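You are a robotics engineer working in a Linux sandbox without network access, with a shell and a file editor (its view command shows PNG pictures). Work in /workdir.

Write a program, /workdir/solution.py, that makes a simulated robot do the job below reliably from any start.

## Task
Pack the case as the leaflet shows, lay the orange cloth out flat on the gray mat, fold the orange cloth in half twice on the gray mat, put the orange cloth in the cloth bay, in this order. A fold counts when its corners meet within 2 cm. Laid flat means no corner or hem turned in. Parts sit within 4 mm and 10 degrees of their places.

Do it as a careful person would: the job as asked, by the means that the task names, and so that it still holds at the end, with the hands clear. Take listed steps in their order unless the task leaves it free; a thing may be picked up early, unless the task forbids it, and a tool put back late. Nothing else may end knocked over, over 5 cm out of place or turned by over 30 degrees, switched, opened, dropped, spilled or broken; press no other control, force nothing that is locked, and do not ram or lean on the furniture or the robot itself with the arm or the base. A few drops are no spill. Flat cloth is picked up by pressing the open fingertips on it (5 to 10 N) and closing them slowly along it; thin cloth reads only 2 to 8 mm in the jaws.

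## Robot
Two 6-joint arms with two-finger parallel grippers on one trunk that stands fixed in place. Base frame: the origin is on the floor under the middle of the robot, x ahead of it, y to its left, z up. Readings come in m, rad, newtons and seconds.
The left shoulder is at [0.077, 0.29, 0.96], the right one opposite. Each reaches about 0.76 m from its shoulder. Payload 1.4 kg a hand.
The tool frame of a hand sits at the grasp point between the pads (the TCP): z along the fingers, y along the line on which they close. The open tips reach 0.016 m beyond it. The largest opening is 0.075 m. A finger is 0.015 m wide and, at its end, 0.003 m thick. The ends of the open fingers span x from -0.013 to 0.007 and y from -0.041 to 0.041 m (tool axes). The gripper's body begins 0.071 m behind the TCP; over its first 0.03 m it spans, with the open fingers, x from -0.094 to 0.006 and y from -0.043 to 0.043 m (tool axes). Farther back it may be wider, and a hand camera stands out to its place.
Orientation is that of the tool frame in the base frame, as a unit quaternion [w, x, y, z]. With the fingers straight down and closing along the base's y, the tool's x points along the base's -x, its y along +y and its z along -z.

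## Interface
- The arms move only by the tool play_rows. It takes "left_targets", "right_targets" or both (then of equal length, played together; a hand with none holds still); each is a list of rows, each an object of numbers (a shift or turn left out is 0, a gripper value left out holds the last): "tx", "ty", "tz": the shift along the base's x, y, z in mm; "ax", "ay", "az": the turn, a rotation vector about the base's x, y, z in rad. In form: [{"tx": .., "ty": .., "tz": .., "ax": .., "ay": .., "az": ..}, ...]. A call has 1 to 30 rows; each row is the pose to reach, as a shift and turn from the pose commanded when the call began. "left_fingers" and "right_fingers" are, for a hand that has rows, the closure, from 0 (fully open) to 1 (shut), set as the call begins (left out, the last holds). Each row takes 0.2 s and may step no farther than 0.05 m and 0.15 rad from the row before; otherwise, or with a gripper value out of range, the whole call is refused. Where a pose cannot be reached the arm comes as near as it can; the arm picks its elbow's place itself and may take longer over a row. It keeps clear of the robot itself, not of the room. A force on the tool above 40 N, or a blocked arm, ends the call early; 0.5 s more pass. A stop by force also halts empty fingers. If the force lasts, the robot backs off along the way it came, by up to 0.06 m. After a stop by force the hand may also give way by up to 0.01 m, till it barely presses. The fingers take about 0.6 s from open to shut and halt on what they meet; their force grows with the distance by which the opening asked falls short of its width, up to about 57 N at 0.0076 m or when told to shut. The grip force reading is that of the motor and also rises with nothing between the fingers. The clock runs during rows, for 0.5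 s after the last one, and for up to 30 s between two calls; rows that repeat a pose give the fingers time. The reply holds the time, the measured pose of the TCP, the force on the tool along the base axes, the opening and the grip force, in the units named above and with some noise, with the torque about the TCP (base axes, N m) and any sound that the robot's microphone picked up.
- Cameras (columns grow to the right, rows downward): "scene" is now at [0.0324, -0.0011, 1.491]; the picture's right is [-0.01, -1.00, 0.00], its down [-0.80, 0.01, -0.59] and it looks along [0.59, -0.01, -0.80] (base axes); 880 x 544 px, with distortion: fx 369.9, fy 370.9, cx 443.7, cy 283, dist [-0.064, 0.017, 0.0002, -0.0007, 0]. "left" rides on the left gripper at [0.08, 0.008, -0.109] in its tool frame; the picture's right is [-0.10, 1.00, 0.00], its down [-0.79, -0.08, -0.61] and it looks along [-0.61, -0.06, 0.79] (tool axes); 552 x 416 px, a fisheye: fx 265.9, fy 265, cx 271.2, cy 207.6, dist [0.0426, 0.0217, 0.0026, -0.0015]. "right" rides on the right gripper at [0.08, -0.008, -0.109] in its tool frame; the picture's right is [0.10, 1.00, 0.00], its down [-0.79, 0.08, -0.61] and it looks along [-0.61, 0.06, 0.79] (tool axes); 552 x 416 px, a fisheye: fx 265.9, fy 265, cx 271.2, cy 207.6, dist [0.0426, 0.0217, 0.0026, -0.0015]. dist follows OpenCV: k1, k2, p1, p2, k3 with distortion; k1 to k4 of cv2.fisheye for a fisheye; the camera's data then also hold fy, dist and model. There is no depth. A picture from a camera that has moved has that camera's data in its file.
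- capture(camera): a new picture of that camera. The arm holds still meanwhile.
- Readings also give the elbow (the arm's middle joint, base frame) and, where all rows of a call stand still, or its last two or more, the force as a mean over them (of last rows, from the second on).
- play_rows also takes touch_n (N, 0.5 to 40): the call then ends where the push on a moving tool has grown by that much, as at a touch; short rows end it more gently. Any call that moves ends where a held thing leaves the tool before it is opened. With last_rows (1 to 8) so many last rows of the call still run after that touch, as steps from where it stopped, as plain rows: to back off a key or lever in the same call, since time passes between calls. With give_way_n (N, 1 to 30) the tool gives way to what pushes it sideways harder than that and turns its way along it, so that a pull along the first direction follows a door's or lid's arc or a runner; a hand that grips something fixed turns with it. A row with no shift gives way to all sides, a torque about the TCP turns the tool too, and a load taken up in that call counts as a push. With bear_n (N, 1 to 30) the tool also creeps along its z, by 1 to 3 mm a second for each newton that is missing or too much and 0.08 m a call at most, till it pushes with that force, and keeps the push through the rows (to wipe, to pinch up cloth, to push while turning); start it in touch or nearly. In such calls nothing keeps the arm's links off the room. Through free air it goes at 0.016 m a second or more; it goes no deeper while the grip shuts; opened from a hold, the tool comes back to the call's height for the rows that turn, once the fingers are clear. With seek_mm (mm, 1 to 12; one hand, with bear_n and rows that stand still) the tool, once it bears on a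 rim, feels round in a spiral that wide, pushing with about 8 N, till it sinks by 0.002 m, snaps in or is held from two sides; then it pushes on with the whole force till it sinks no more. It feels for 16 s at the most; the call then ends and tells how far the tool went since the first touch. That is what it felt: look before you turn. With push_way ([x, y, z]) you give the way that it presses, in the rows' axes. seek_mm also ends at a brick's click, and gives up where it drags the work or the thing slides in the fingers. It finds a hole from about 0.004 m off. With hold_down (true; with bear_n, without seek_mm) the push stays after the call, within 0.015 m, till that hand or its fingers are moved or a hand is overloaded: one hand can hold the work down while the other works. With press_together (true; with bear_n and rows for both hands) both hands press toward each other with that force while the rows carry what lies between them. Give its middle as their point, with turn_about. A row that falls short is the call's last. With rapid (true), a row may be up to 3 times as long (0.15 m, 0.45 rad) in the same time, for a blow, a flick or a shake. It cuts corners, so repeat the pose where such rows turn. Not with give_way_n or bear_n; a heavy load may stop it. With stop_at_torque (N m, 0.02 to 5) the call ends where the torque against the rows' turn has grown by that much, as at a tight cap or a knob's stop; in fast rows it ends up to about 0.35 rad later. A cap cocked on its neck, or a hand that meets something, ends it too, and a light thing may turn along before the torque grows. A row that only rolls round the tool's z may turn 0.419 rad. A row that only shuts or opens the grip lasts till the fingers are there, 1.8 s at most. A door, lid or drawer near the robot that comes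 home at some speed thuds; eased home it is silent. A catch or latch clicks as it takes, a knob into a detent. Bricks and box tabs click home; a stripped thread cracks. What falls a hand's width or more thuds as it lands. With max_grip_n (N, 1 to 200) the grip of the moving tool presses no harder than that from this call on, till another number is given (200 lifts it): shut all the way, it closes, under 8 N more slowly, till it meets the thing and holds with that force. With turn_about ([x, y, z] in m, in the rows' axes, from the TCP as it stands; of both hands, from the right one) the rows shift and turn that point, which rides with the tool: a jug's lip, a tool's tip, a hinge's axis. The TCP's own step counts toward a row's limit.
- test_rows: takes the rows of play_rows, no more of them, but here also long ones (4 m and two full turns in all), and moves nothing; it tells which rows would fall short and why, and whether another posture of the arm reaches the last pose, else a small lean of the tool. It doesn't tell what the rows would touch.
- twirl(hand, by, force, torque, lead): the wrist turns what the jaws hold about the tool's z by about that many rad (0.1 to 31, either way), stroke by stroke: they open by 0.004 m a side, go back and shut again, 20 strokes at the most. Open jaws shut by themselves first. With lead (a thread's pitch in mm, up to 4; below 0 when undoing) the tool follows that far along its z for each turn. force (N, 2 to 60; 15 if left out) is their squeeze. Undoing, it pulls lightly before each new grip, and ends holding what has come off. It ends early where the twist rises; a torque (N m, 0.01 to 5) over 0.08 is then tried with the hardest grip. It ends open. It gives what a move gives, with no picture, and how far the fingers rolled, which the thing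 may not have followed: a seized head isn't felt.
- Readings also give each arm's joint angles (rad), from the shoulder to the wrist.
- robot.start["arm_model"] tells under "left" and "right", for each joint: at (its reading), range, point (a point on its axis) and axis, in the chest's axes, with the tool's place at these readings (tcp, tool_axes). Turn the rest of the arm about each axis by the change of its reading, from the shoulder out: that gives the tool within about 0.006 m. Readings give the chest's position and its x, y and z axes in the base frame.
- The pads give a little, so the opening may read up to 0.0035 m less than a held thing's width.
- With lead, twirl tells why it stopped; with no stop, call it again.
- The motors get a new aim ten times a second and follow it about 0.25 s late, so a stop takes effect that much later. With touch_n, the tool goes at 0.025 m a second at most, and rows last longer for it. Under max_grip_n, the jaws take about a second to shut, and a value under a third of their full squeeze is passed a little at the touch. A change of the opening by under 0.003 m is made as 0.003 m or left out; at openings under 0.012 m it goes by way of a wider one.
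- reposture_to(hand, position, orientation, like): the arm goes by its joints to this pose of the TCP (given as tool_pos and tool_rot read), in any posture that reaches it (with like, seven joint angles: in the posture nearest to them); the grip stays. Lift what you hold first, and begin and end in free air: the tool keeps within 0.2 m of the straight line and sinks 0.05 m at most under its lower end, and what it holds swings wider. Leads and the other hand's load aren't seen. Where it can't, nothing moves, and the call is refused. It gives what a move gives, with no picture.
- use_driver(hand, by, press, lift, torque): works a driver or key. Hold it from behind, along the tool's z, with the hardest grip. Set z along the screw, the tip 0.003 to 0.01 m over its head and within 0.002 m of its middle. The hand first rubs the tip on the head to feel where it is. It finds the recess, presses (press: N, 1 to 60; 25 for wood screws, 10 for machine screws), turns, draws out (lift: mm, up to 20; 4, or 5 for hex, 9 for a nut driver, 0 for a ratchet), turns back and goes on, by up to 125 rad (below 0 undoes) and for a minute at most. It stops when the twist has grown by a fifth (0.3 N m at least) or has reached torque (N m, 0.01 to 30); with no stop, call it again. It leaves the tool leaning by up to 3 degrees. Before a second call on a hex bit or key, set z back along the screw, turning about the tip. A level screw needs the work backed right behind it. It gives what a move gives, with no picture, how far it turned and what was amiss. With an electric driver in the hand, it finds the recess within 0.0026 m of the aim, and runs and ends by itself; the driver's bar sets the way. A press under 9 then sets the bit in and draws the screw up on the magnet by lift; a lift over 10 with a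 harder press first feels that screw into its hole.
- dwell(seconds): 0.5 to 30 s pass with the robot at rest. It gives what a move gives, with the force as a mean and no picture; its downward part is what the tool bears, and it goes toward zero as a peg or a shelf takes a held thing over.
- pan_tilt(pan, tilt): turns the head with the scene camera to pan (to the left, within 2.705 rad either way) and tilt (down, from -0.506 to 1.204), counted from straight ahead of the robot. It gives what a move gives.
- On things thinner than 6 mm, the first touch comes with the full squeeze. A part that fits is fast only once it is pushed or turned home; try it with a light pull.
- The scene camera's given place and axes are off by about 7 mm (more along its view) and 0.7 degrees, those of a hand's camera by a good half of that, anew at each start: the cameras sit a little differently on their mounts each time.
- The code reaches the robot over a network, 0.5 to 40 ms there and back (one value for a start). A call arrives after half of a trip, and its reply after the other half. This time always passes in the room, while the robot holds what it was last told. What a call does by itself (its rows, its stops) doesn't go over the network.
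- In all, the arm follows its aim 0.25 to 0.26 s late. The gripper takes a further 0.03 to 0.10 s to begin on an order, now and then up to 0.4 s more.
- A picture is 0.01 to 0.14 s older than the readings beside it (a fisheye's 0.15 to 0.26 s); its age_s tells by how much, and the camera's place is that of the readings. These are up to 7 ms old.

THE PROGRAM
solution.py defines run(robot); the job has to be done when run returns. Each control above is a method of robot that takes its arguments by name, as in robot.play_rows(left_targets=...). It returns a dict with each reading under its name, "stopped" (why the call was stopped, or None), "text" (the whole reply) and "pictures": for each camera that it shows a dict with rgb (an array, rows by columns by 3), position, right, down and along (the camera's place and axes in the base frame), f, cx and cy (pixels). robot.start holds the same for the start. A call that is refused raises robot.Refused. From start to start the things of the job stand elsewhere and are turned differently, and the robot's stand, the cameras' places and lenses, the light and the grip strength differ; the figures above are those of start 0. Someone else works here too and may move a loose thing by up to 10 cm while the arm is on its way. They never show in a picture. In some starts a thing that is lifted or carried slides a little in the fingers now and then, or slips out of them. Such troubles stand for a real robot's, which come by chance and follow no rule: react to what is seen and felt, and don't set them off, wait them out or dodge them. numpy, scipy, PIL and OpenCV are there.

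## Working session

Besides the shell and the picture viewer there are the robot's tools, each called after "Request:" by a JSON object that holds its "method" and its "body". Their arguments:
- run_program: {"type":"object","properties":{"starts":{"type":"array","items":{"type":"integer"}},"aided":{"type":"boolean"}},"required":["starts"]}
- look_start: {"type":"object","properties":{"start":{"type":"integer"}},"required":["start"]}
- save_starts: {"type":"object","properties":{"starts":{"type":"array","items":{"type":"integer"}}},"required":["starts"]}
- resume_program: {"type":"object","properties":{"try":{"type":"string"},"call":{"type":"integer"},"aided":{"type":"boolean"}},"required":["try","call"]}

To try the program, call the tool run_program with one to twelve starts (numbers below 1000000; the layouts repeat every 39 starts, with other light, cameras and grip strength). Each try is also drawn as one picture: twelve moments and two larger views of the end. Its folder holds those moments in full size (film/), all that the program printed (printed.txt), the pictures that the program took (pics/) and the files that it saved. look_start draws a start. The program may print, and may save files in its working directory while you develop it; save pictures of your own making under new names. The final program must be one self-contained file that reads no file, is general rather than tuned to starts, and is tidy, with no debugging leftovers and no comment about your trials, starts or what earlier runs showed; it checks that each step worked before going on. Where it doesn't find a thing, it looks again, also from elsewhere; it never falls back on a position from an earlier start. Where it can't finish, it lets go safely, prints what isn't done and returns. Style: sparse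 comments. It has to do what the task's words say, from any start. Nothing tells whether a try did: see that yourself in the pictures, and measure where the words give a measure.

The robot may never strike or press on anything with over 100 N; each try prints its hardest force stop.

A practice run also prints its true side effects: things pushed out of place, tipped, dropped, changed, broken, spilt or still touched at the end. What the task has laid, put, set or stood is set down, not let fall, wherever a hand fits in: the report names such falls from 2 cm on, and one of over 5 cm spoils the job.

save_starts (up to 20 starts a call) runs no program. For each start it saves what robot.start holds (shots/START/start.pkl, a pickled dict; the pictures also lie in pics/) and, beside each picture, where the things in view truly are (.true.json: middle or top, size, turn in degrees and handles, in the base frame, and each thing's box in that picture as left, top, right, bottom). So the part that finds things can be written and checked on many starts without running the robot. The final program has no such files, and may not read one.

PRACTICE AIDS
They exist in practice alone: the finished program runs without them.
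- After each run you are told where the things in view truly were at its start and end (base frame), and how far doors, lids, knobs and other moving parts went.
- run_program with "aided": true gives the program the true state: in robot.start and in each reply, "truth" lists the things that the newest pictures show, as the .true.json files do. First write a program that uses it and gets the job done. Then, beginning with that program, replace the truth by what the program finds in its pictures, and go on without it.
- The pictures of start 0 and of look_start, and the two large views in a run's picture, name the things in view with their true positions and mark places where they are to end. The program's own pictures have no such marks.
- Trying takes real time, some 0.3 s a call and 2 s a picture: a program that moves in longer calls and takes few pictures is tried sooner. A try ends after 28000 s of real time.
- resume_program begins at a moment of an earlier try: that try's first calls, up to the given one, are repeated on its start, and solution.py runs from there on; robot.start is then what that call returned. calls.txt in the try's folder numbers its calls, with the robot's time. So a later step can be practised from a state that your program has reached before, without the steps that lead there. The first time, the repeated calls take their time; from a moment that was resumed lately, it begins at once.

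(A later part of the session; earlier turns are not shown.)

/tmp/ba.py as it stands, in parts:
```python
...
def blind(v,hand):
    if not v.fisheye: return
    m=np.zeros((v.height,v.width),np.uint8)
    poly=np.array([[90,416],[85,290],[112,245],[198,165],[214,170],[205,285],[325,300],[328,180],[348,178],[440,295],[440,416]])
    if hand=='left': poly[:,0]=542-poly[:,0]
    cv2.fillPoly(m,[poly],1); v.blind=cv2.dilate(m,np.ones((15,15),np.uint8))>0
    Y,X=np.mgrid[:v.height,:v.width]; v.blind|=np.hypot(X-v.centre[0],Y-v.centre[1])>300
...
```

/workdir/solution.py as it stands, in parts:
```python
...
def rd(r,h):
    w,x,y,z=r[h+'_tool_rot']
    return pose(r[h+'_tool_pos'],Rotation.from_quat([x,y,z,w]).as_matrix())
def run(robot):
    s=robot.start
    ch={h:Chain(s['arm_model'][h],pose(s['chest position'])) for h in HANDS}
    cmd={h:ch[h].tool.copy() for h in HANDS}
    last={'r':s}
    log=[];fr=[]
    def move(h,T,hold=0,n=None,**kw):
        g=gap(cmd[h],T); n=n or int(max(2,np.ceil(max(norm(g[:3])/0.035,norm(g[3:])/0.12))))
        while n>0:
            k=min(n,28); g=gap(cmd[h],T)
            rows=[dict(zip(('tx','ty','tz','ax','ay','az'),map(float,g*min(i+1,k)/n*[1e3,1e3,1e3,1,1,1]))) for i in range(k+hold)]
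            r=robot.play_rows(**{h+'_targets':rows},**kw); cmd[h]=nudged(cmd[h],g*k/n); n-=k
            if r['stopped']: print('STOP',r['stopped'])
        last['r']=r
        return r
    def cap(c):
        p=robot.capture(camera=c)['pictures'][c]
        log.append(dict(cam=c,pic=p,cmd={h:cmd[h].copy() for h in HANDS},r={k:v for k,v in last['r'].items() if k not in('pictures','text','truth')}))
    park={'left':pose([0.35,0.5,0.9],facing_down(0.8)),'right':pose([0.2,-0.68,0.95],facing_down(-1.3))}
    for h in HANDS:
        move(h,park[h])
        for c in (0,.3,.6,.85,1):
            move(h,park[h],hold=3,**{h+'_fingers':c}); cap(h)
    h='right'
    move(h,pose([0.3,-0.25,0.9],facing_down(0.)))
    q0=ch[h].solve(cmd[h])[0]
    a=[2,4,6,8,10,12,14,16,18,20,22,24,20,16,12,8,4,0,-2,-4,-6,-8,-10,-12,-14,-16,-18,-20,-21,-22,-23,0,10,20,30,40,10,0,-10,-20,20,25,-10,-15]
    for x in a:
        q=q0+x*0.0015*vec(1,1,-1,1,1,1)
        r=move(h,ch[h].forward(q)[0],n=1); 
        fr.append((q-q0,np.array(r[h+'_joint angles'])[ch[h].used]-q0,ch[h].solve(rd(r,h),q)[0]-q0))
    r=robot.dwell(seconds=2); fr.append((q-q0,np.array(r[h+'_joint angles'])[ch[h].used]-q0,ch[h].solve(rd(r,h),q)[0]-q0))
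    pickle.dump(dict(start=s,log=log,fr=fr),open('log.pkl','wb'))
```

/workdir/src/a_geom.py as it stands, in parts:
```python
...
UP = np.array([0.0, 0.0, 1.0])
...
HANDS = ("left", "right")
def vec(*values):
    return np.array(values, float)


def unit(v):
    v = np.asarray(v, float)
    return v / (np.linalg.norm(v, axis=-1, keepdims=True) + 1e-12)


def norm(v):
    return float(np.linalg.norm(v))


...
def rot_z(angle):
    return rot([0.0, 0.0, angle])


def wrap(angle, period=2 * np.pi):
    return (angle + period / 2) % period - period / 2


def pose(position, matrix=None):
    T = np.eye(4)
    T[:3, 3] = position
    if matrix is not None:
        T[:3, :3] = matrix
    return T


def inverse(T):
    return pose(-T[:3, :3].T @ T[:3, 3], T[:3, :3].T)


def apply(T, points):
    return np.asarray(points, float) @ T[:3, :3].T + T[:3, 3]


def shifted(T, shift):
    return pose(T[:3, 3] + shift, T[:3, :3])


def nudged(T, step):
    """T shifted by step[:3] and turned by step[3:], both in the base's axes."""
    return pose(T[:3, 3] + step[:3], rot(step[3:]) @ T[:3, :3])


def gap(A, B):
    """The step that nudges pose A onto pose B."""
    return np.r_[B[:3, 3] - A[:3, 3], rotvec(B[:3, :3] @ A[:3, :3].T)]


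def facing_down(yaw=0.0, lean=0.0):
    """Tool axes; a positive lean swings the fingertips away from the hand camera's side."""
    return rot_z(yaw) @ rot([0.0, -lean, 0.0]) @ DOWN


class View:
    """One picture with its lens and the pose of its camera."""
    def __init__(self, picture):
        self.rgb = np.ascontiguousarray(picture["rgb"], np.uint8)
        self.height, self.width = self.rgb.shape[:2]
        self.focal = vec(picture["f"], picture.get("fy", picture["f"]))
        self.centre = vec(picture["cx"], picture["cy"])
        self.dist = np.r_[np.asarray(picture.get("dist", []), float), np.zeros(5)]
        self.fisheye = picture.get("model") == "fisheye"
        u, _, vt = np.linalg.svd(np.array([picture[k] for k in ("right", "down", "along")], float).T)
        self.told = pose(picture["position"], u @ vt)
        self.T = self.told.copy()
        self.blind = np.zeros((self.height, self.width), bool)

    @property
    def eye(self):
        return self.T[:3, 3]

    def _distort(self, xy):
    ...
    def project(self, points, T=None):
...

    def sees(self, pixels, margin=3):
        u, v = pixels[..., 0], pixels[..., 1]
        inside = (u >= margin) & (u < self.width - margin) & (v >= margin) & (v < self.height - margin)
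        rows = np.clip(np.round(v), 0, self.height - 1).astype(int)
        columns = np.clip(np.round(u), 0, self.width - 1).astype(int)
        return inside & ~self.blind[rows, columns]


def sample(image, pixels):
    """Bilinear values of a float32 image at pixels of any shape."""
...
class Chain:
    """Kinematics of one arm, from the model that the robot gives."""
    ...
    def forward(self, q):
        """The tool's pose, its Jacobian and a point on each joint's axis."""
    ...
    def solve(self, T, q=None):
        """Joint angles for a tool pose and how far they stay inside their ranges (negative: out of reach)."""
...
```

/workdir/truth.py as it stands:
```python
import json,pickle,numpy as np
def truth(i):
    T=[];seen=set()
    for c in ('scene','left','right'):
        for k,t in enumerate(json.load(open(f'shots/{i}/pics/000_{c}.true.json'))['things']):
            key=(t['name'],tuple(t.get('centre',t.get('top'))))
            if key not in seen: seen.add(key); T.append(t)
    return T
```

View /workdir/v/a.png

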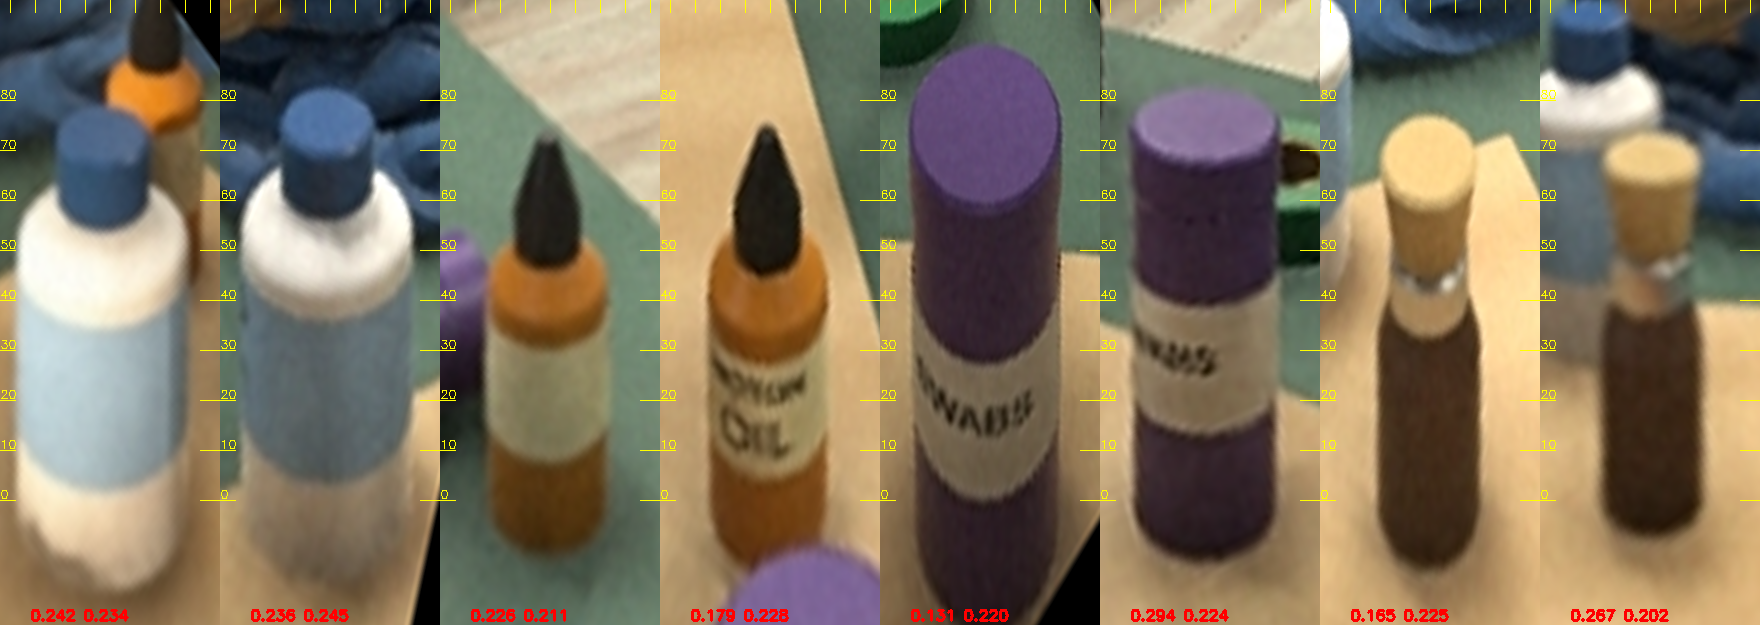

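View /workdir/v/b.png

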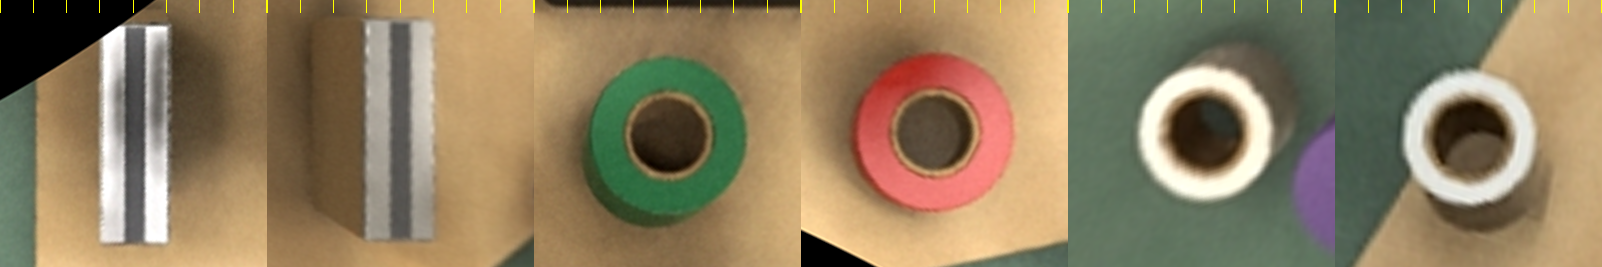

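View /workdir/v/c.png

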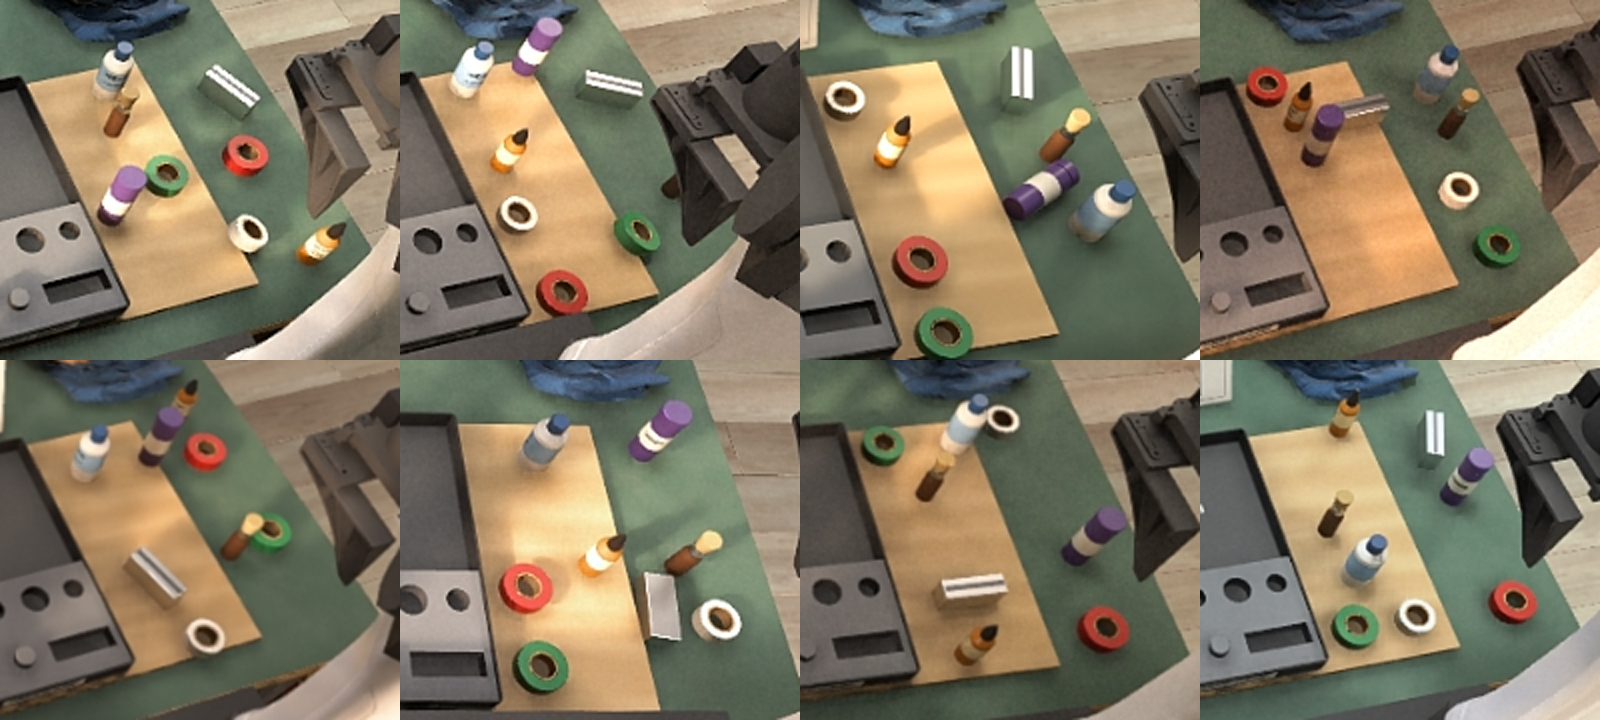

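```bash
cd /workdir
python3 - <<'E'
s=open('/workdir/src/a_geom.py').read()
s=s.replace('''        self.blind = np.zeros((self.height, self.width), bool)
''','''        self.blind = np.zeros((self.height, self.width), bool)
        if self.fisheye:
            rows, columns = np.ogrid[:self.height, :self.width]
            self.blind = np.hypot(columns - self.centre[0], rows - self.centre[1]) > 1.13 * self.focal[0]
        self._tones = {}
''')
s=s.replace('''    def sees(self, pixels''','''    def tones(self, blur):
        """Brightness and the red and green shares of it."""
        if blur not in self._tones:
            smooth = cv2.GaussianBlur(self.rgb.astype(np.float32), (0, 0), blur) + 8
            total = smooth.sum(2)
            self._tones[blur] = np.dstack([total / 3, smooth[..., 0] / total, smooth[..., 1] / total])
        return self._tones[blur]

    def cover(self, points, margin=4):
        """Marks what lies behind the convex body with these corners as not seen."""
        mask = np.zeros(self.blind.shape, np.uint8)
        hull = cv2.convexHull(np.clip(self.project(points), -2000, 3000).astype(np.int32))
        cv2.fillConvexPoly(mask, hull, 1)
        cv2.polylines(mask, [hull], True, 1, 2 * margin + 1)
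        self.blind = self.blind | (mask > 0)

    def sees(self, pixels''')
open('/workdir/src/a_geom.py','w').write(s)
E
cat > src/b_edges.py <<'E'


# An edge is a row of: point, tangent, outward way, change of tones going outward (zero: any), facing.
# It shows where the eye is on its outward side (facing 1), on its inward side (-1) or always (0).
BRIGHTER, DARKER, LESS_RED, GREENER, ANY = (1, 0, 0), (-1, 0, 0), (0, -3, 0), (0, 0, 6), (0, 0, 0)
TONE_WEIGHTS = np.array([1, 3, 3], np.float32)


def line_edge(a, b, outward, change, count, facing=0):
    a, b = np.asarray(a, float), np.asarray(b, float)
    along = (np.arange(count)[:, None] + 0.5) / count
    return np.c_[a + (b - a) * along, np.tile(np.r_[unit(b - a), outward, change, facing], (count, 1))]


def ring_edge(centre, radius, change, count, facing=0):
    angle = np.arange(count) * 2 * np.pi / count
    out = np.c_[np.cos(angle), np.sin(angle), 0 * angle]
    return np.c_[centre + radius * out, np.cross(UP, out), out, np.tile(np.r_[change, facing], (count, 1))]


def box_edges(centre, half, z, change, step, facing=0):
    (x, y), (a, b) = centre, half
    sides = []
    for s in (-1, 1):
        sides.append(line_edge((x + s * a, y - 0.9 * b, z), (x + s * a, y + 0.9 * b, z), (s, 0, 0), change,
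                               int(1.8 * b / step), facing))
        sides.append(line_edge((x - 0.9 * a, y + s * b, z), (x + 0.9 * a, y + s * b, z), (0, s, 0), change,
                               int(1.8 * a / step), facing))
    return np.vstack(sides)


def placed(edges, T):
    R = T[:3, :3].T
    return np.c_[apply(T, edges[:, :3]), edges[:, 3:6] @ R, edges[:, 6:9] @ R, edges[:, 9:]]


def shown(view, edges):
    """The edges that the view should show, their pixels and their outward normals in the picture."""
    pixels = view.project(edges[:, :3])
    keep = view.sees(pixels, 5) & (edges[:, 12] * np.sum((view.eye - edges[:, :3]) * edges[:, 6:9], 1) >= 0)
    edges, pixels = edges[keep], pixels[keep]
    tangent = unit(view.project(edges[:, :3] + 1e-4 * edges[:, 3:6]) - pixels)
    normal = np.c_[-tangent[:, 1], tangent[:, 0]]
    way = np.sum(normal * (view.project(edges[:, :3] + 1e-4 * edges[:, 6:9]) - pixels), 1)
    return edges, pixels, normal * np.where(way < 0, -1, 1)[:, None]


def pixel_rates(view, points, pivot):
    """How the points' pixels move with a nudge of their body about the pivot: (n, 2, 6)."""
    pixels = view.project(points)
    shift = np.stack([view.project(points + 1e-5 * axis) - pixels for axis in np.eye(3)], -1) / 1e-5
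    return np.concatenate([shift, np.cross((points - pivot)[:, None], shift)], -1)


def contrast(slope, change):
    """Strength of the edges, given the tones' slopes going outward."""
    return np.where(change.any(-1), np.sum(slope * change, -1), np.linalg.norm(slope * TONE_WEIGHTS, axis=-1))


def snap(view, edges, pixels, normal, reach):
    """The pixel where each edge truly is within reach, and how sure that is."""
    steps = np.arange(-reach - 1, reach + 1.01, 0.5)
    tangent = np.c_[normal[:, 1], -normal[:, 0]]
    probes = (pixels[:, None, None] + steps[:, None, None] * normal[:, None, None]
              + vec(-1, 0, 1)[:, None] * tangent[:, None, None])
    profile = sample(view.tones(0.8), probes).mean(2)
    profile[..., 0] /= profile[..., 0].mean(1, keepdims=True)
    strength = contrast(profile[:, 2:] - profile[:, :-2], edges[:, None, 9:12])
    steps = steps[1:-1]
    best = np.argmax((strength * np.exp(-0.5 * (steps / reach) ** 2))[:, 1:-1], 1) + 1
    before, peak, after = (strength[np.arange(len(best)), best + k] for k in (-1, 0, 1))
    found = (peak >= before) & (peak >= after) & (peak > 0.03)
    offset = np.where(found, steps[best] + 0.25 * (before - after) / np.minimum(before - 2 * peak + after, -1e-9), 0)
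    return pixels + offset[:, None] * normal, found * np.minimum(peak / 0.1, 1.0)


def slopes(image):
    image = np.dstack([np.log(image[..., 0]), image[..., 1:]])
    return cv2.Sobel(image, -1, 1, 0) / 8, cv2.Sobel(image, -1, 0, 1) / 8


def search_pose(views, edges_of, T, cov, draws=2500):
    """A rough pose of a body: random trials from cov, narrowed down round by round."""
    rng = np.random.default_rng(0)
    start, spread, prior = T, cov, np.linalg.inv(cov)
    for blur in (3.0, 2.0, 1.5):
        steps = rng.standard_normal((draws, 6)) @ np.linalg.cholesky(spread).T
        steps[0] = 0
        away = steps + gap(start, T)
        score = -0.3 * np.sum(away @ prior * away, 1)
        for view in views:
            edges, pixels, normal = shown(view, edges_of(T, view))
            pick = np.linspace(0, len(edges) - 1, min(len(edges), 130)).astype(int)
            edges, pixels, normal = edges[pick], pixels[pick], normal[pick]
            if len(edges):
                moved = pixels + np.tensordot(steps, pixel_rates(view, edges[:, :3], T[:3, 3]), (1, 2))
                across, down = slopes(view.tones(blur))
                slope = sample(across, moved) * normal[:, :1] + sample(down, moved) * normal[:, 1:]
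                score += (np.tanh(contrast(slope, edges[:, 9:12]) * blur / 0.1) * view.sees(moved, 0)).sum(1)
        best = steps[np.argsort(-score)[:25]]
        T = nudged(T, best[0])
        spread = 0.5 * np.cov(best.T) + 0.02 * spread
        draws = max(draws // 2, 500)
    return T


class Fit:
    """The pose of a body, fitted to its edges in some views, near a prior pose with covariance cov."""

    def __init__(self, views, edges_of, T, cov, reaches=(5, 3, 2), prior=None):
        prior, stiffness = T if prior is None else prior, np.linalg.inv(cov)
        self.information, self.matched, self.expected = np.zeros((6, 6)), 0.0, 0
        for reach in reaches:
            pairs = []
            for view in views:
                edges, pixels, normal = shown(view, edges_of(T, view))
                if len(edges):
                    pairs.append((view, apply(inverse(T), edges[:, :3]), normal,
                                  *snap(view, edges, pixels, normal, reach)))
            for _ in range(3 if pairs else 0):
                rows, misses, weights = [], [], []
                for view, own, normal, found, sure in pairs:
                    points = apply(T, own)
                    rows.append(np.einsum("nk,nkj->nj", normal, pixel_rates(view, points, T[:3, 3])))
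                    misses.append(np.sum((found - view.project(points)) * normal, 1))
                    weights.append(sure)
                J, miss, sure = np.vstack(rows), np.concatenate(misses), np.concatenate(weights)
                weight = sure / (1 + (miss / (0.4 * reach)) ** 2) ** 2 / (0.25 * reach) ** 2
                self.information = J.T @ (J * weight[:, None])
                T = nudged(T, np.linalg.solve(self.information + stiffness,
                                              J.T @ (weight * miss) + stiffness @ gap(T, prior)))
                self.matched, self.expected = float(np.sum(sure * (np.abs(miss) < 0.8))), len(miss)
        self.T, self.share = T, self.matched / max(self.expected, 1)
        self.cov = np.linalg.inv(self.information + stiffness)


def spread(shift, turn):
    """Covariance of a pose from its spreads in place and in turn, each one number or three."""
    return np.diag(np.r_[np.ones(3) * shift, np.ones(3) * turn] ** 2)


def from_above(view, image, z, xs, ys):
    """The image redrawn on a level plane, and which of those points the view sees."""
    X, Y = np.meshgrid(xs, ys, indexing="ij")
    pixels = view.project(np.stack([X, Y, np.full_like(X, z)], -1))
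    return sample(image, pixels), view.sees(pixels)


def find_flat(view, edges):
    """The place and turn on the table at which a flat body's edges fit best."""
    step, pad = 0.004, 75
    xs, ys = np.arange(-0.15, 1.05, step), np.arange(-0.95, 0.95, step)
    image, seen = from_above(view, view.tones(1.5), np.median(edges[:, 2]), xs, ys)
    along_y, along_x = (s * seen[..., None] for s in slopes(cv2.GaussianBlur(image, (0, 0), 0.8)))
    best = (-np.inf, None)
    for yaw in np.arange(-0.6, 0.61, 0.04):
        score, maps = 0.0, {}
        for edge in placed(edges[::3], pose(np.zeros(3), rot_z(yaw))):
            angle = round(np.arctan2(edge[7], edge[6]) / 0.4) * 0.4
            key = (angle, *edge[9:12])
            if key not in maps:
                slope = along_x * np.float32(np.cos(angle)) + along_y * np.float32(np.sin(angle))
                maps[key] = np.tanh(slope @ edge[9:12].astype(np.float32) / 0.05)
            i, j = np.round(edge[:2] / step).astype(int) + pad
            score = score + maps[key][i:i + len(xs) - 2 * pad, j:j + len(ys) - 2 * pad]
        i, j = np.unravel_index(np.argmax(score), score.shape)
        if score[i, j] > best[0]:
            best = (score[i, j], pose((xs[i + pad], ys[j + pad], 0.0), rot_z(yaw)))
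    return best[1]


# The fixtures, each about its own middle, at their heights over the floor.
TABLE_Z, BOARD_Z, BAY_Z, FOAM_Z, RIM_Z = 0.740, 0.749, 0.753, 0.7703, 0.7728
MAT_HALF, BOARD_HALF, CASE_HALF = vec(0.18, 0.20), vec(0.16, 0.185), vec(0.1555, 0.1026)
POCKETS = {"cleaner bottle": (-0.0555, 0.0698, 0.0176), "oil bottle": (-0.0555, 0.0179, 0.0126),
           "swab tube": (-0.0555, -0.0310, 0.0151), "head brush": (-0.0555, -0.0760, 0.0111)}
TALL_PEG, SHORT_PEG, PEG_RADIUS = vec(-0.1183, 0.0671, 0.799), vec(-0.1183, 0.0073, 0.783), 0.010
SLOT, SLOT_HALF = vec(-0.1184, -0.0581), vec(0.0118, 0.0347)
BAY, BAY_HALF = vec(0.063, 0.0), vec(0.088, 0.098)
FIXTURES = {
    "case": np.vstack(
        [ring_edge(vec(x, y, FOAM_Z), r, BRIGHTER, 28) for x, y, r in POCKETS.values()]
        + [box_edges(SLOT, SLOT_HALF, FOAM_Z, BRIGHTER, 0.0035),
           box_edges((-0.0888, 0.0), (0.0634, 0.0994), FOAM_Z, DARKER, 0.007),
           box_edges((0.0, 0.0), CASE_HALF, RIM_Z, BRIGHTER, 0.009, -1)]),
    "board": np.vstack([box_edges((0.0, 0.0), BOARD_HALF, BOARD_Z, LESS_RED, 0.008, -1),
                        box_edges((0.0, 0.0), BOARD_HALF, TABLE_Z, LESS_RED, 0.008, 1)]),
    "mat": box_edges((0.0, 0.0), MAT_HALF, TABLE_Z, GREENER, 0.01),
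}
ON_TABLE = spread((0.01, 0.01, 1e-5), (1e-5, 1e-5, 0.04))


class Site:
    """Where the case, its board and the mat are. Everything else is measured against them."""

    def __init__(self, view):
        self.poses = {name: find_flat(view, edges) for name, edges in FIXTURES.items()}
        self.shares = {}
        self.refit(view, (6, 4, 3), 12)

    def refit(self, view, reaches=(3, 2), rounds=4):
        """Fits the fixtures' places and the scene camera's height and tilt to one another."""
        for k in range(rounds):
            now = reaches if k < 2 else (2,)
            fits = {name: Fit([view], lambda T, _, name=name: placed(self.own_edges(name, view), T), T, ON_TABLE, now)
                    for name, T in self.poses.items()}
            self.poses = {name: fit.T for name, fit in fits.items()}
            self.shares = {name: fit.share for name, fit in fits.items()}
            self.locate(view, apply(self.poses["case"], TABLE_Z * UP), spread(0.01, 0.015), now)

    def own_edges(self, name, view):
        edges = FIXTURES[name]
        if name == "case":
            return edges
        points = apply(self.poses[name], edges[:, :3])
        sight = points + (view.eye - points) * ((RIM_Z - points[:, 2]) / (view.eye[2] - points[:, 2]))[:, None]
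        return edges[~self.within("case", points, CASE_HALF + 0.006) & ~self.within("case", sight, CASE_HALF + 0.003)]

    def within(self, name, points, half):
        return (np.abs(apply(inverse(self.poses[name]), points)[..., :2]) < half).all(-1)

    def locate(self, view, pivot, cov, reaches=(4, 3, 2), search=False):
        """Moves the view's camera to where the fixtures' edges say it is; cov is its doubt about the pivot."""
        T = pose(pivot)
        edges = np.vstack([placed(self.own_edges(name, view), inverse(T) @ P) for name, P in self.poses.items()])

        def edges_of(moved, _):
            return placed(edges, moved)

        fit = Fit([view], edges_of, search_pose([view], edges_of, T, cov) if search else T, cov, reaches, T)
        fit.good = fit.matched > 30 and fit.share > 0.25
        if fit.good:
            view.T = T @ inverse(fit.T) @ view.T
        return fit

    def floor(self, points):
        """Height of what lies under these points."""
        z = np.where(self.within("board", points, BOARD_HALF), BOARD_Z, TABLE_Z)
        z = np.where(self.within("case", points, CASE_HALF), RIM_Z, z)
        own = apply(inverse(self.poses["case"]), points)[..., :2]
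        return np.where((np.abs(own - BAY) < BAY_HALF).all(-1), BAY_Z, z)
E
cat > src/c_arm.py <<'E'


OPEN, TIP = 0.075, 0.016
# A finger's outline: (tool x, distance outward from its inner face, tool z).
FINGER_BACK = np.array([[0.0053, 0.0028, 0.0154], [0.0054, 0.0076, -0.0116], [0.0059, 0.0231, -0.0504]])
FINGER_FACE = np.array([[0.0043, 0.0004, 0.0165], [-0.0078, -0.0002, 0.0135], [-0.0466, 0.0019, -0.0303]])
FINGER_ROOT = np.array([[0.006, 0.025, -0.066], [0.006, 0.0, -0.066], [-0.075, 0.0, -0.066], [-0.075, 0.025, -0.066]])
CAMERA_AT = {"left": vec(0.080, 0.008, -0.1096), "right": vec(0.080, -0.008, -0.1096)}


def on_finger(points, side, width):
    return points * (1, side, 1) + (0, side * width / 2, 0)


def finger_edges(width):
    edges = []
    for side in (-1, 1):
        back, face = on_finger(FINGER_BACK, side, width), on_finger(FINGER_FACE, side, width)
        edges += [line_edge(back[k], back[k + 1], (0, side, 0), ANY, count) for k, count in enumerate((10, 22))]
        edges += [line_edge(face[k], face[k + 1], (0, -side, 0), ANY, count) for k, count in enumerate((4, 20))]
        edges.append(np.tile(np.r_[(back[0] + face[0]) / 2, 0, 1, 0, UP, ANY, 0], (3, 1)))
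    return np.vstack(edges)


def twist_rates(point, origin, axes=np.eye(3)):
    """How a pose at the point moves with shifts along, and turns about, the axes through the origin."""
    return np.block([[axes, np.cross(axes.T, point - origin).T], [np.zeros((3, 3)), axes]])


class Arm:
    """One arm: its readings, its commanded pose and a learnt map from readings to the tool's true pose."""

    # Spreads of the joints' zeros, sag and play; the base, the links and the tool; a passing local error.
    DOUBT = np.r_[[0.05] * 6, [0.03] * 6, [0.002] * 6, [0.015] * 6,
                  ([0.002] * 3 + [0.004] * 3) * 4, [0.002] * 3, [0.008] * 3, [0.0005] * 3, [0.002] * 3]

    def __init__(self, name, start):
        self.name = name
        self.side = 1 if name == "left" else -1
        self.chain = Chain(start["arm_model"][name], pose(start["chest position"], np.array(start["chest axes"]).T))
        self.base = self.chain.points[0]
        self.q, self.heading = self.chain.home, np.zeros(6)
        self.lag = vec(0.005, 0.010, 0.009, 0.007, 0.005, 0.008)
        self.errors, self.cov = np.zeros(len(self.DOUBT)), np.diag(self.DOUBT ** 2)
        self.take(start)
        self.command = self.chain.tool.copy()
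        self.told_mount = inverse(self.command) @ View(start["pictures"][name]).told
        self.mount = pose(CAMERA_AT[name], self.told_mount[:3, :3])

    def take(self, reply):
        """Takes in the readings of a reply."""
        w, x, y, z = reply[self.name + "_tool_rot"]
        self.width = reply[self.name + "_gripper_width"]
        self.squeeze = reply[self.name + "_gripper_force"]
        self.force = np.array(reply.get(self.name + "_mean force", reply[self.name + "_contact_force"]), float)
        joints = np.array(reply[self.name + "_joint angles"])[self.chain.used]
        self.set_reading(pose(reply[self.name + "_tool_pos"], Rotation.from_quat([x, y, z, w]).as_matrix()), joints)

    def set_reading(self, T, near):
        q = self.chain.solve(T, near)[0]
        keep = np.exp(-norm(q - self.q) / 0.6)
        self.errors[-6:] *= keep
        self.cov[-6:] *= keep
        self.cov[:, -6:] *= keep
        self.cov[-6:, -6:] += np.diag(self.DOUBT[-6:] ** 2) * (1 - keep ** 2)
        self.heading = np.clip(self.heading + (q - self.q) / 0.01, -1, 1)
        self.q, self.read = q, T

    def _model(self, q, heading):
        """The true tool pose at these readings, its Jacobian and its rates by the learnt errors."""
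        T, J, points = self.chain.forward(q)
        masses = np.array([points[2], points[3], apply(T, (-0.035, 0, -0.09))])
        share = np.array([[0, 0, 0], [0.8, 0.8, 1], [0, 0.8, 1], [0, 0, 1], [0, 0, 1], [0, 0, 1]])
        lever = np.sum(share[..., None] * (masses - points[:, None]), 1)
        load = np.sum(J[3:].T * np.cross(lever, -UP), 1) / 0.3 - (0, 2, 1.6, 0, 0, 0)
        e = self.errors
        T, J, points = self.chain.forward(q + e[:6] + e[6:12] * load + e[12:18] * heading)
        at = T[:3, 3]
        rates = [J, J * load, J * heading, twist_rates(at, self.base)]
        for i in range(1, 5):
            axis, link = J[3:, i], unit(np.cross(J[3:, i], np.cross(points[i + 1] - points[i], J[3:, i])))
            rates.append(twist_rates(at, points[i], np.c_[axis, link, np.cross(axis, link)]))
        rates = np.hstack(rates + [twist_rates(at, at, T[:3, :3]), np.eye(6)])
        return nudged(T, rates[:, 18:] @ e[18:]), J, rates

    def true_at(self, q):
        return self._model(q, self.heading)[0]

    @property
    def T(self):
        return self.true_at(self.q)

    @property
    def at(self):
        return self.T[:3, 3]

    def doubt(self):
        rates = self._model(self.q, self.heading)[2]
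        return rates @ self.cov @ rates.T

    def learn(self, T, information):
        """Takes in a measured true pose of the tool."""
        noise = np.linalg.inv(information + np.eye(6)) + spread(0.0002, 0.0008)
        before = self.errors.copy()
        for _ in range(3):
            guess, _, rates = self._model(self.q, self.heading)
            gain = self.cov @ rates.T @ np.linalg.inv(rates @ self.cov @ rates.T + noise)
            self.errors = before + gain @ (gap(guess, T) + rates @ (self.errors - before))
        self.cov = self.cov - gain @ rates @ self.cov
        self.cov = (self.cov + self.cov.T) / 2

    def joints_for(self, T, near=None):
        """The readings at which the tool truly has this pose, and their margin to the joints' ends."""
        if near is None:
            near = self.guess(T)
        aim, margin = self.chain.forward(near)[0], -1.0
        for _ in range(4):
            miss = gap(self.true_at(near), T)
            aim = nudged(aim, miss)
            near, margin = self.chain.solve(aim, near)
            if norm(miss) < 0.004 or margin <= -1:
                break
        return near, margin

    def guess(self, T):
        """Joint angles from which the solver finds the elbow-up posture."""
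        way = T[:2, 3] - 0.13 * T[:2, 2] - 0.044 * T[:2, 0] - self.base[:2]
        home = self.chain.points[4][:2] - self.base[:2]
        turn = wrap(np.arctan2(way[1], way[0]) - np.arctan2(home[1], home[0]))
        q = np.r_[self.chain.home[0] + turn * self.chain.axes[0][2], 0.4, 1.6, 1.0, np.pi / 2, 0.0]
        now, J, _ = self.chain.forward(q)
        own = now[:3, :3].T @ T[:3, :3]
        q[5] = np.arctan2(own[1, 0] - own[0, 1], own[0, 0] + own[1, 1]) * np.sign(J[3:, 5] @ now[:3, 2])
        return q

    def margin(self, T):
        return self.joints_for(T)[1]

    def hide_fingers(self, view):
        T = view.T @ inverse(self.mount)
        for side in (-1, 1):
            view.cover(apply(T, on_finger(np.vstack([FINGER_BACK[:2], FINGER_FACE]), side, self.width)), 2)
            view.cover(apply(T, on_finger(np.vstack([FINGER_BACK[1:], FINGER_FACE[2:], FINGER_ROOT]), side, self.width)))
        rail = np.array([(0.008, y, -0.064) for y in np.linspace(-0.065, 0.065, 5)]
                        + [(0.008, y, -0.16) for y in (-0.06, 0.0, 0.06)])
        view.cover(apply(T, rail))

    def fit_mount(self, shots):
        """Finds where the camera sits from the fingers' outline in pictures of (view, opening)."""
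        views = {}
        for picture, width in shots:
            view = View(picture)
            view.T = self.mount
            views[view] = placed(finger_edges(width), pose(-self.mount[:3, 3]))

        def edges_of(T, view):
            return placed(views[view], T)

        T, cov = pose(self.mount[:3, 3]), spread(0.004, 0.005)
        fit = Fit(list(views), edges_of, search_pose(list(views), edges_of, T, cov), cov, (4, 3, 2, 2), T)
        if fit.share > 0.4:
            self.mount = T @ inverse(fit.T) @ self.mount
        return fit.share > 0.4


class Unfinished(Exception):
    """A step that could not be done."""


class Rig:
    """The robot, moved and seen in the frame of the workplace."""

    ROW_KEYS = ("tx", "ty", "tz", "ax", "ay", "az")

    def __init__(self, robot):
        self.robot = robot
        self.arms = {name: Arm(name, robot.start) for name in HANDS}
        self.left, self.right = self.arms["left"], self.arms["right"]
        self.site, self.reply, self.scene_fix = None, robot.start, np.eye(4)

    def _take(self, reply):
        self.reply = reply
        for arm in self.arms.values():
            arm.take(reply)
        return reply

    def _rows(self, arm, poses):
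        return [dict(zip(self.ROW_KEYS, map(float, gap(arm.command, T) * (1e3, 1e3, 1e3, 1, 1, 1)))) for T in poses]

    def _commands(self, arm, path, lead):
        """Poses to command for a path of joint angles, each joint led by what its friction holds it back."""
        poses, last = [], arm.command
        way = np.clip((arm.chain.solve(arm.command, arm.q)[0] - arm.q) / arm.lag, -1, 1)
        for before, q in zip([arm.q] + path, path):
            way = np.clip(way + (q - before) / 0.0015, -1, 1)
            T = arm.chain.forward(q + lead * arm.lag * way)[0]
            step = gap(last, T)
            last = nudged(last, step / max(1.0, norm(step[:3]) / 0.049, norm(step[3:]) / 0.148))
            poses.append(last)
        return poses, way

    def play(self, paths, opening=None, free=True, **options):
        """Plays paths of joint angles, {arm: [q, ...]}; returns why it stopped, or None."""
        count = max(len(path) for path in paths.values())
        for first in range(0, count, 30):
            call, plans = dict(options), {}
            for arm, path in paths.items():
                path = (list(path) + [path[-1]] * count)[first:min(first + 30, count)]
                plans[arm] = (arm.command, path[-1], *self._commands(arm, path, 1.0))
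                call[arm.name + "_targets"] = self._rows(arm, plans[arm][2])
                width = opening.get(arm) if isinstance(opening, dict) else opening
                if width is not None:
                    call[arm.name + "_fingers"] = float(np.clip(1 - width / OPEN, 0, 1))
            stopped = self._take(self.robot.play_rows(**call))["stopped"]
            for arm, (began, goal, poses, way) in plans.items():
                if stopped or "bear_n" in options:
                    arm.command = self._command_after_stop(arm, [began] + poses, "bear_n" in options)
                else:
                    arm.command = poses[-1]
                    if free:
                        self._trim(arm, goal)
            if stopped:
                return stopped
        return None

    @staticmethod
    def _command_after_stop(arm, poses, crept):
        line = np.array([T[:3, 3] for T in poses])
        nearest = poses[int(np.argmin(np.linalg.norm(line - arm.read[:3, 3], axis=1)))]
        way = arm.read[:3, 2] if crept else unit(line[-1] - line[0])
        return shifted(nearest, way * (way @ (arm.read[:3, 3] - nearest[:3, 3])))

    @staticmethod
    def _trim(arm, goal):
        """Puts a part of the last miss down to a commanded pose that is not where it was thought to be."""
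        miss = gap(arm.chain.forward(goal)[0], arm.read)
        arm.command = nudged(arm.command, miss * (0.8 if norm(miss[:3]) > 0.006 else 0.25))

    def line(self, arm, poses, step=0.03, start=None):
        """Joint angles along straight lines through the poses, a step (or 3.5 times that in rad) apart."""
        path, q = [], arm.q if start is None else start
        now = arm.true_at(q)
        for T in poses:
            way = gap(now, T)
            count = int(np.ceil(max(norm(way[:3]) / step, norm(way[3:]) / min(3.5 * step + 0.02, 0.12), 1e-6)))
            for k in range(count):
                q, margin = arm.joints_for(nudged(now, way * (k + 1) / count), q)
                if margin < -0.03:
                    raise Unfinished("a pose is out of the %s arm's reach" % arm.name)
                path.append(q)
            now = T
        return path

    def swing(self, arm, T, step=0.04, start=None):
        """Joint angles along an easy arc to the pose."""
        q = arm.q if start is None else start
        goal, margin = arm.joints_for(T)
        if margin < -0.03:
            raise Unfinished("a pose is out of the %s arm's reach" % arm.name)
        marks = [arm.chain.forward(q + (goal - q) * s)[0] for s in np.linspace(0, 1, 7)]
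        ways = np.array([gap(a, b) for a, b in zip(marks, marks[1:])])
        cost = np.maximum(np.linalg.norm(ways[:, :3], axis=1) / step, np.linalg.norm(ways[:, 3:], axis=1) / (3 * step))
        count = int(np.ceil(6 * cost.max() + 1e-6))
        return [q + (goal - q) * s for s in np.r_[np.arange(1, count), count - 0.3, count] / count]

    def move(self, arm, poses, step=0.03, opening=None, rest=0, **options):
        path = self.line(arm, poses, step)
        return self.play({arm: path + path[-1:] * rest}, opening, **options)

    def go(self, goals, opening=None, step=0.04):
        return self.play({arm: (path := self.swing(arm, T, step)) + path[-1:] for arm, T in goals.items()}, opening)

    def hold(self, arms, opening=None, rows=1, **options):
        """Stands still, so that the fingers or a push can act."""
        call = dict(options)
        for arm in arms:
            call[arm.name + "_targets"] = [{"tx": 0.0}] * rows
            if opening is not None:
                call[arm.name + "_fingers"] = float(np.clip(1 - opening / OPEN, 0, 1))
        before = {arm: arm.read for arm in arms}
        reply = self._take(self.robot.play_rows(**call))
        if "bear_n" in options:
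            for arm in arms:
                arm.command = shifted(arm.command, arm.read[:3, 3] - before[arm][:3, 3])
        return reply

    def reachable(self, arm, path):
        """Whether the robot itself finds these joint angles in reach and clear of its own body."""
        picks = [path[i] for i in np.unique(np.linspace(0, len(path) - 1, 30).astype(int))]
        rows = self._rows(arm, [arm.chain.forward(q)[0] for q in picks])
        try:
            return "short" not in self.robot.test_rows(**{arm.name + "_targets": rows})["text"]
        except self.robot.Refused:
            return False

    def look(self, arm, covers=(), picture=None):
        """A picture from the arm's camera. The fixtures in it refine what is known of the arm."""
        view = View(picture or self.robot.capture(camera=arm.name)["pictures"][arm.name])
        if picture is None:
            arm.set_reading(view.told @ inverse(arm.told_mount), arm.q)
        view.T = arm.T @ arm.mount
        arm.hide_fingers(view)
        open_view = view.blind
        for body in covers:
            view.cover(body)
        cov = 2 * arm.doubt() + spread(0.0007, 0.003)
        vague = np.sqrt(np.trace(cov[3:, 3:])) > 0.014
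        fit = self.site.locate(view, arm.at, cov, search=vague)
        if not fit.good and not vague:
            fit = self.site.locate(view, arm.at, 9 * cov, search=True)
        if fit.good:
            arm.learn(view.T @ inverse(arm.mount), fit.information / 2)
        view.T, view.blind, view.located = arm.T @ arm.mount, open_view, fit.good
        return view

    def scene(self):
        view = View(self.robot.capture(camera="scene")["pictures"]["scene"])
        view.T = view.told @ self.scene_fix
        if self.site is None:
            self.site = Site(view)
        else:
            self.site.locate(view, apply(self.site.poses["case"], TABLE_Z * UP), spread(0.003, 0.004))
        self.scene_fix = inverse(view.told) @ view.T
        return view

    def face(self, point):
        """Turns the head to a point."""
        way = point - View(self.robot.start["pictures"]["scene"]).eye
        tilt = np.arctan2(-way[2], np.hypot(way[0], way[1]))
        self._take(self.robot.pan_tilt(pan=float(np.arctan2(way[1], way[0])), tilt=float(min(tilt, 1.2))))

    def park(self, arms, opening=None):
        """Swings the arms out to the sides, out of the scene camera's way."""
        self.go({arm: pose(arm.base * (1, 1, 0) + (0.05, 0.27 * arm.side, 0.96), facing_down(1.4 * arm.side))
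                 for arm in arms}, opening)
E
cat > dev.py <<'E'
import sys,glob,pickle,time,os
src=''.join(open(f).read() for f in sorted(glob.glob('/workdir/src/[a-y]_*.py')))
open('/tmp/lib_all.py','w').write(src)
exec(compile(src,'/tmp/lib_all.py','exec'))
np.set_printoptions(precision=4,suppress=True,linewidth=200)
from truth import truth
E
cat > /tmp/t1.py <<'E'
import sys; sys.path.insert(0,'/workdir')
from dev import *
class Fake:
    def __init__(s,start): s.start=start
    def capture(s,camera): return {'pictures':{camera:s.pic}}
for f in sorted(glob.glob('runs/004*/log.pkl')):
    d=pickle.load(open(f,'rb')); rb=Fake(d['start']); rig=Rig(rb); t=time.time()
    rb.pic=d['log'][0]['pic']; v=rig.scene(); S=rig.site
    print(f,round(time.time()-t,1),S.shares,[(n,gap(np.eye(4),inverse(S.poses['case'])@T)[[0,1,5]]) for n,T in S.poses.items()],S.poses['case'][:2,3]-d['case'][:2],gap(v.told,v.T))
    for h in ('right','left'):
        arm=rig.arms[h]; L=[e for e in d['log'] if e['cam']==h]; t=time.time()
        print(arm.fit_mount([(e['pic'],0.075) for e in L[:3]]),(arm.mount[:3,3]-CAMERA_AT[h])*1000,round(time.time()-t,1))
        o=[];t=time.time()
        for e in L:
            rig._take(e['r']); rb.pic=e['pic']; P=arm.T; sd=np.sqrt(np.diag(arm.doubt())); v=rig.look(arm); g=gap(P,arm.T)
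            o.append(f'{"" if v.located else "X"}{norm(g[:3])*1000:.1f}/{norm(g[3:])*1000:.0f}({norm(sd[:3])*1000:.1f})')
        print(h,' '.join(o),round((time.time()-t)/len(L),2))
E
python3 /tmp/t1.py
```

```text
runs/004_start1/log.pkl 1.0 {'case': 0.8247422680412371, 'board': 0.6167933189350626, 'mat': 0.45678187819088206} [('case', array([0., 0., 0.])), ('board', array([ 0.0003, -0.0802, -0.0032])), ('mat', array([ 0.0008,  0.3206, -0.0008]))] [-0.0069  0.0055] [-0.0098  0.0055 -0.0056 -0.0069 -0.0139 -0.0003]
True [-1.6939  1.3038  2.9945] 0.3
right 12.3/57(47.4) 2.9/5(7.2) 4.5/5(4.5) 3.0/4(4.6) 0.9/3(1.3) 1.9/6(1.9) 1.6/3(1.5) 1.2/3(1.8) 1.9/2(1.4) 1.1/6(2.2) 1.8/9(1.5) 0.9/6(1.3) 1.8/5(1.4) 1.2/1(1.3) 1.1/2(1.1) 0.6/1(1.4) 0.7/7(1.2) 1.0/4(1.1) 0.6/4(1.1) 1.4/7(1.1) 0.5/2(1.0) 0.8/4(1.1) 1.1/3(1.0) 1.2/6(1.0) 2.5/6(1.1) 0.7/3(1.0) 0.04
True [-0.0797 -0.4295  2.913 ] 0.3
left 8.2/15(49.3) 3.3/5(6.3) 3.2/3(5.7) 3.9/10(4.9) 2.0/5(3.7) 1.1/5(1.7) 2.0/3(2.1) 0.6/1(1.7) 1.5/3(1.4) 0.6/1(1.6) 0.07
runs/004_start30/log.pkl 1.0 {'case': 0.9415807560137457, 'board': 0.6439926166465317, 'mat': 0.4883091020233491} [('case', array([0., 0., 0.])), ('board', array([ 0.0009, -0.0781,  0.0003])), ('mat', array([0.0004, 0.3213, 0.0002]))] [0.0049 0.0003] [ 0.0063 -0.0089 -0.0009  0.0097  0.0069  0.0031]
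True [-2.9249  3.1305  1.2357] 0.3
right 9.3/106(40.3) 3.8/9(20.0) 3.0/4(5.9) 2.2/7(3.5) 1.4/1(1.9) 1.3/3(2.8) 0.6/3(2.1) 0.9/5(1.8) 0.2/3(1.5) 1.1/1(1.3) X0.3/1(1.4) 1.0/5(1.5) 1.2/8(1.3) 0.6/1(1.1) 1.2/4(1.1) 0.5/1(1.2) 0.4/5(1.2) 0.9/3(1.0) 0.7/2(1.2) 0.7/4(1.1) 0.1/2(1.0) 1.0/1(1.1) 0.6/3(1.1) 0.6/2(1.1) 1.4/5(1.0) 0.9/2(1.2) 0.04
True [-1.8911  1.0194  1.4335] 0.3
left 4.7/45(48.3) 4.9/12(15.4) 1.5/6(4.9) 0.5/5(2.1) 1.5/2(2.5) 1.6/6(1.7) 2.7/4(1.9) 1.6/5(1.4) 1.3/1(1.8) 0.5/6(1.4) 0.06
runs/004_start6/log.pkl 1.0 {'case': 0.9106529209621993, 'board': 0.6271283643833105, 'mat': 0.43338241822579326} [('case', array([0., 0., 0.])), ('board', array([ 0.0021, -0.0788, -0.0073])), ('mat', array([0.0003, 0.3177, 0.003 ]))] [-0.0061  0.0051] [-0.0098  0.0176  0.0012 -0.0173 -0.011  -0.0058]
True [ 3.0871  4.7035 -0.3074] 0.3
right 13.3/46(46.0) 4.3/10(10.6) 5.5/8(9.6) 2.5/10(2.8) 2.0/6(2.3) 1.3/8(2.4) 1.0/3(2.1) 1.3/4(1.5) 0.5/4(1.2) 0.5/4(1.2) 0.5/6(1.3) 0.4/5(1.7) 0.6/2(1.2) 0.3/4(1.3) 1.1/3(1.2) 0.6/3(1.0) 0.6/3(1.1) 0.7/2(1.2) 0.6/4(1.1) 0.4/2(1.1) 0.5/2(1.1) 0.5/5(1.0) 0.6/3(1.1) 0.7/6(1.1) 1.2/7(1.1) 1.0/4(1.0) 0.04
True [ 0.6253  1.366  -0.3452] 0.3
left 16.3/30(46.3) 9.9/15(11.2) 4.0/20(6.5) 2.2/3(3.3) 2.5/4(1.9) 1.2/2(2.0) 2.0/1(2.3) 0.6/3(1.4) 2.7/5(2.5) 0.5/2(1.5) 0.06
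```

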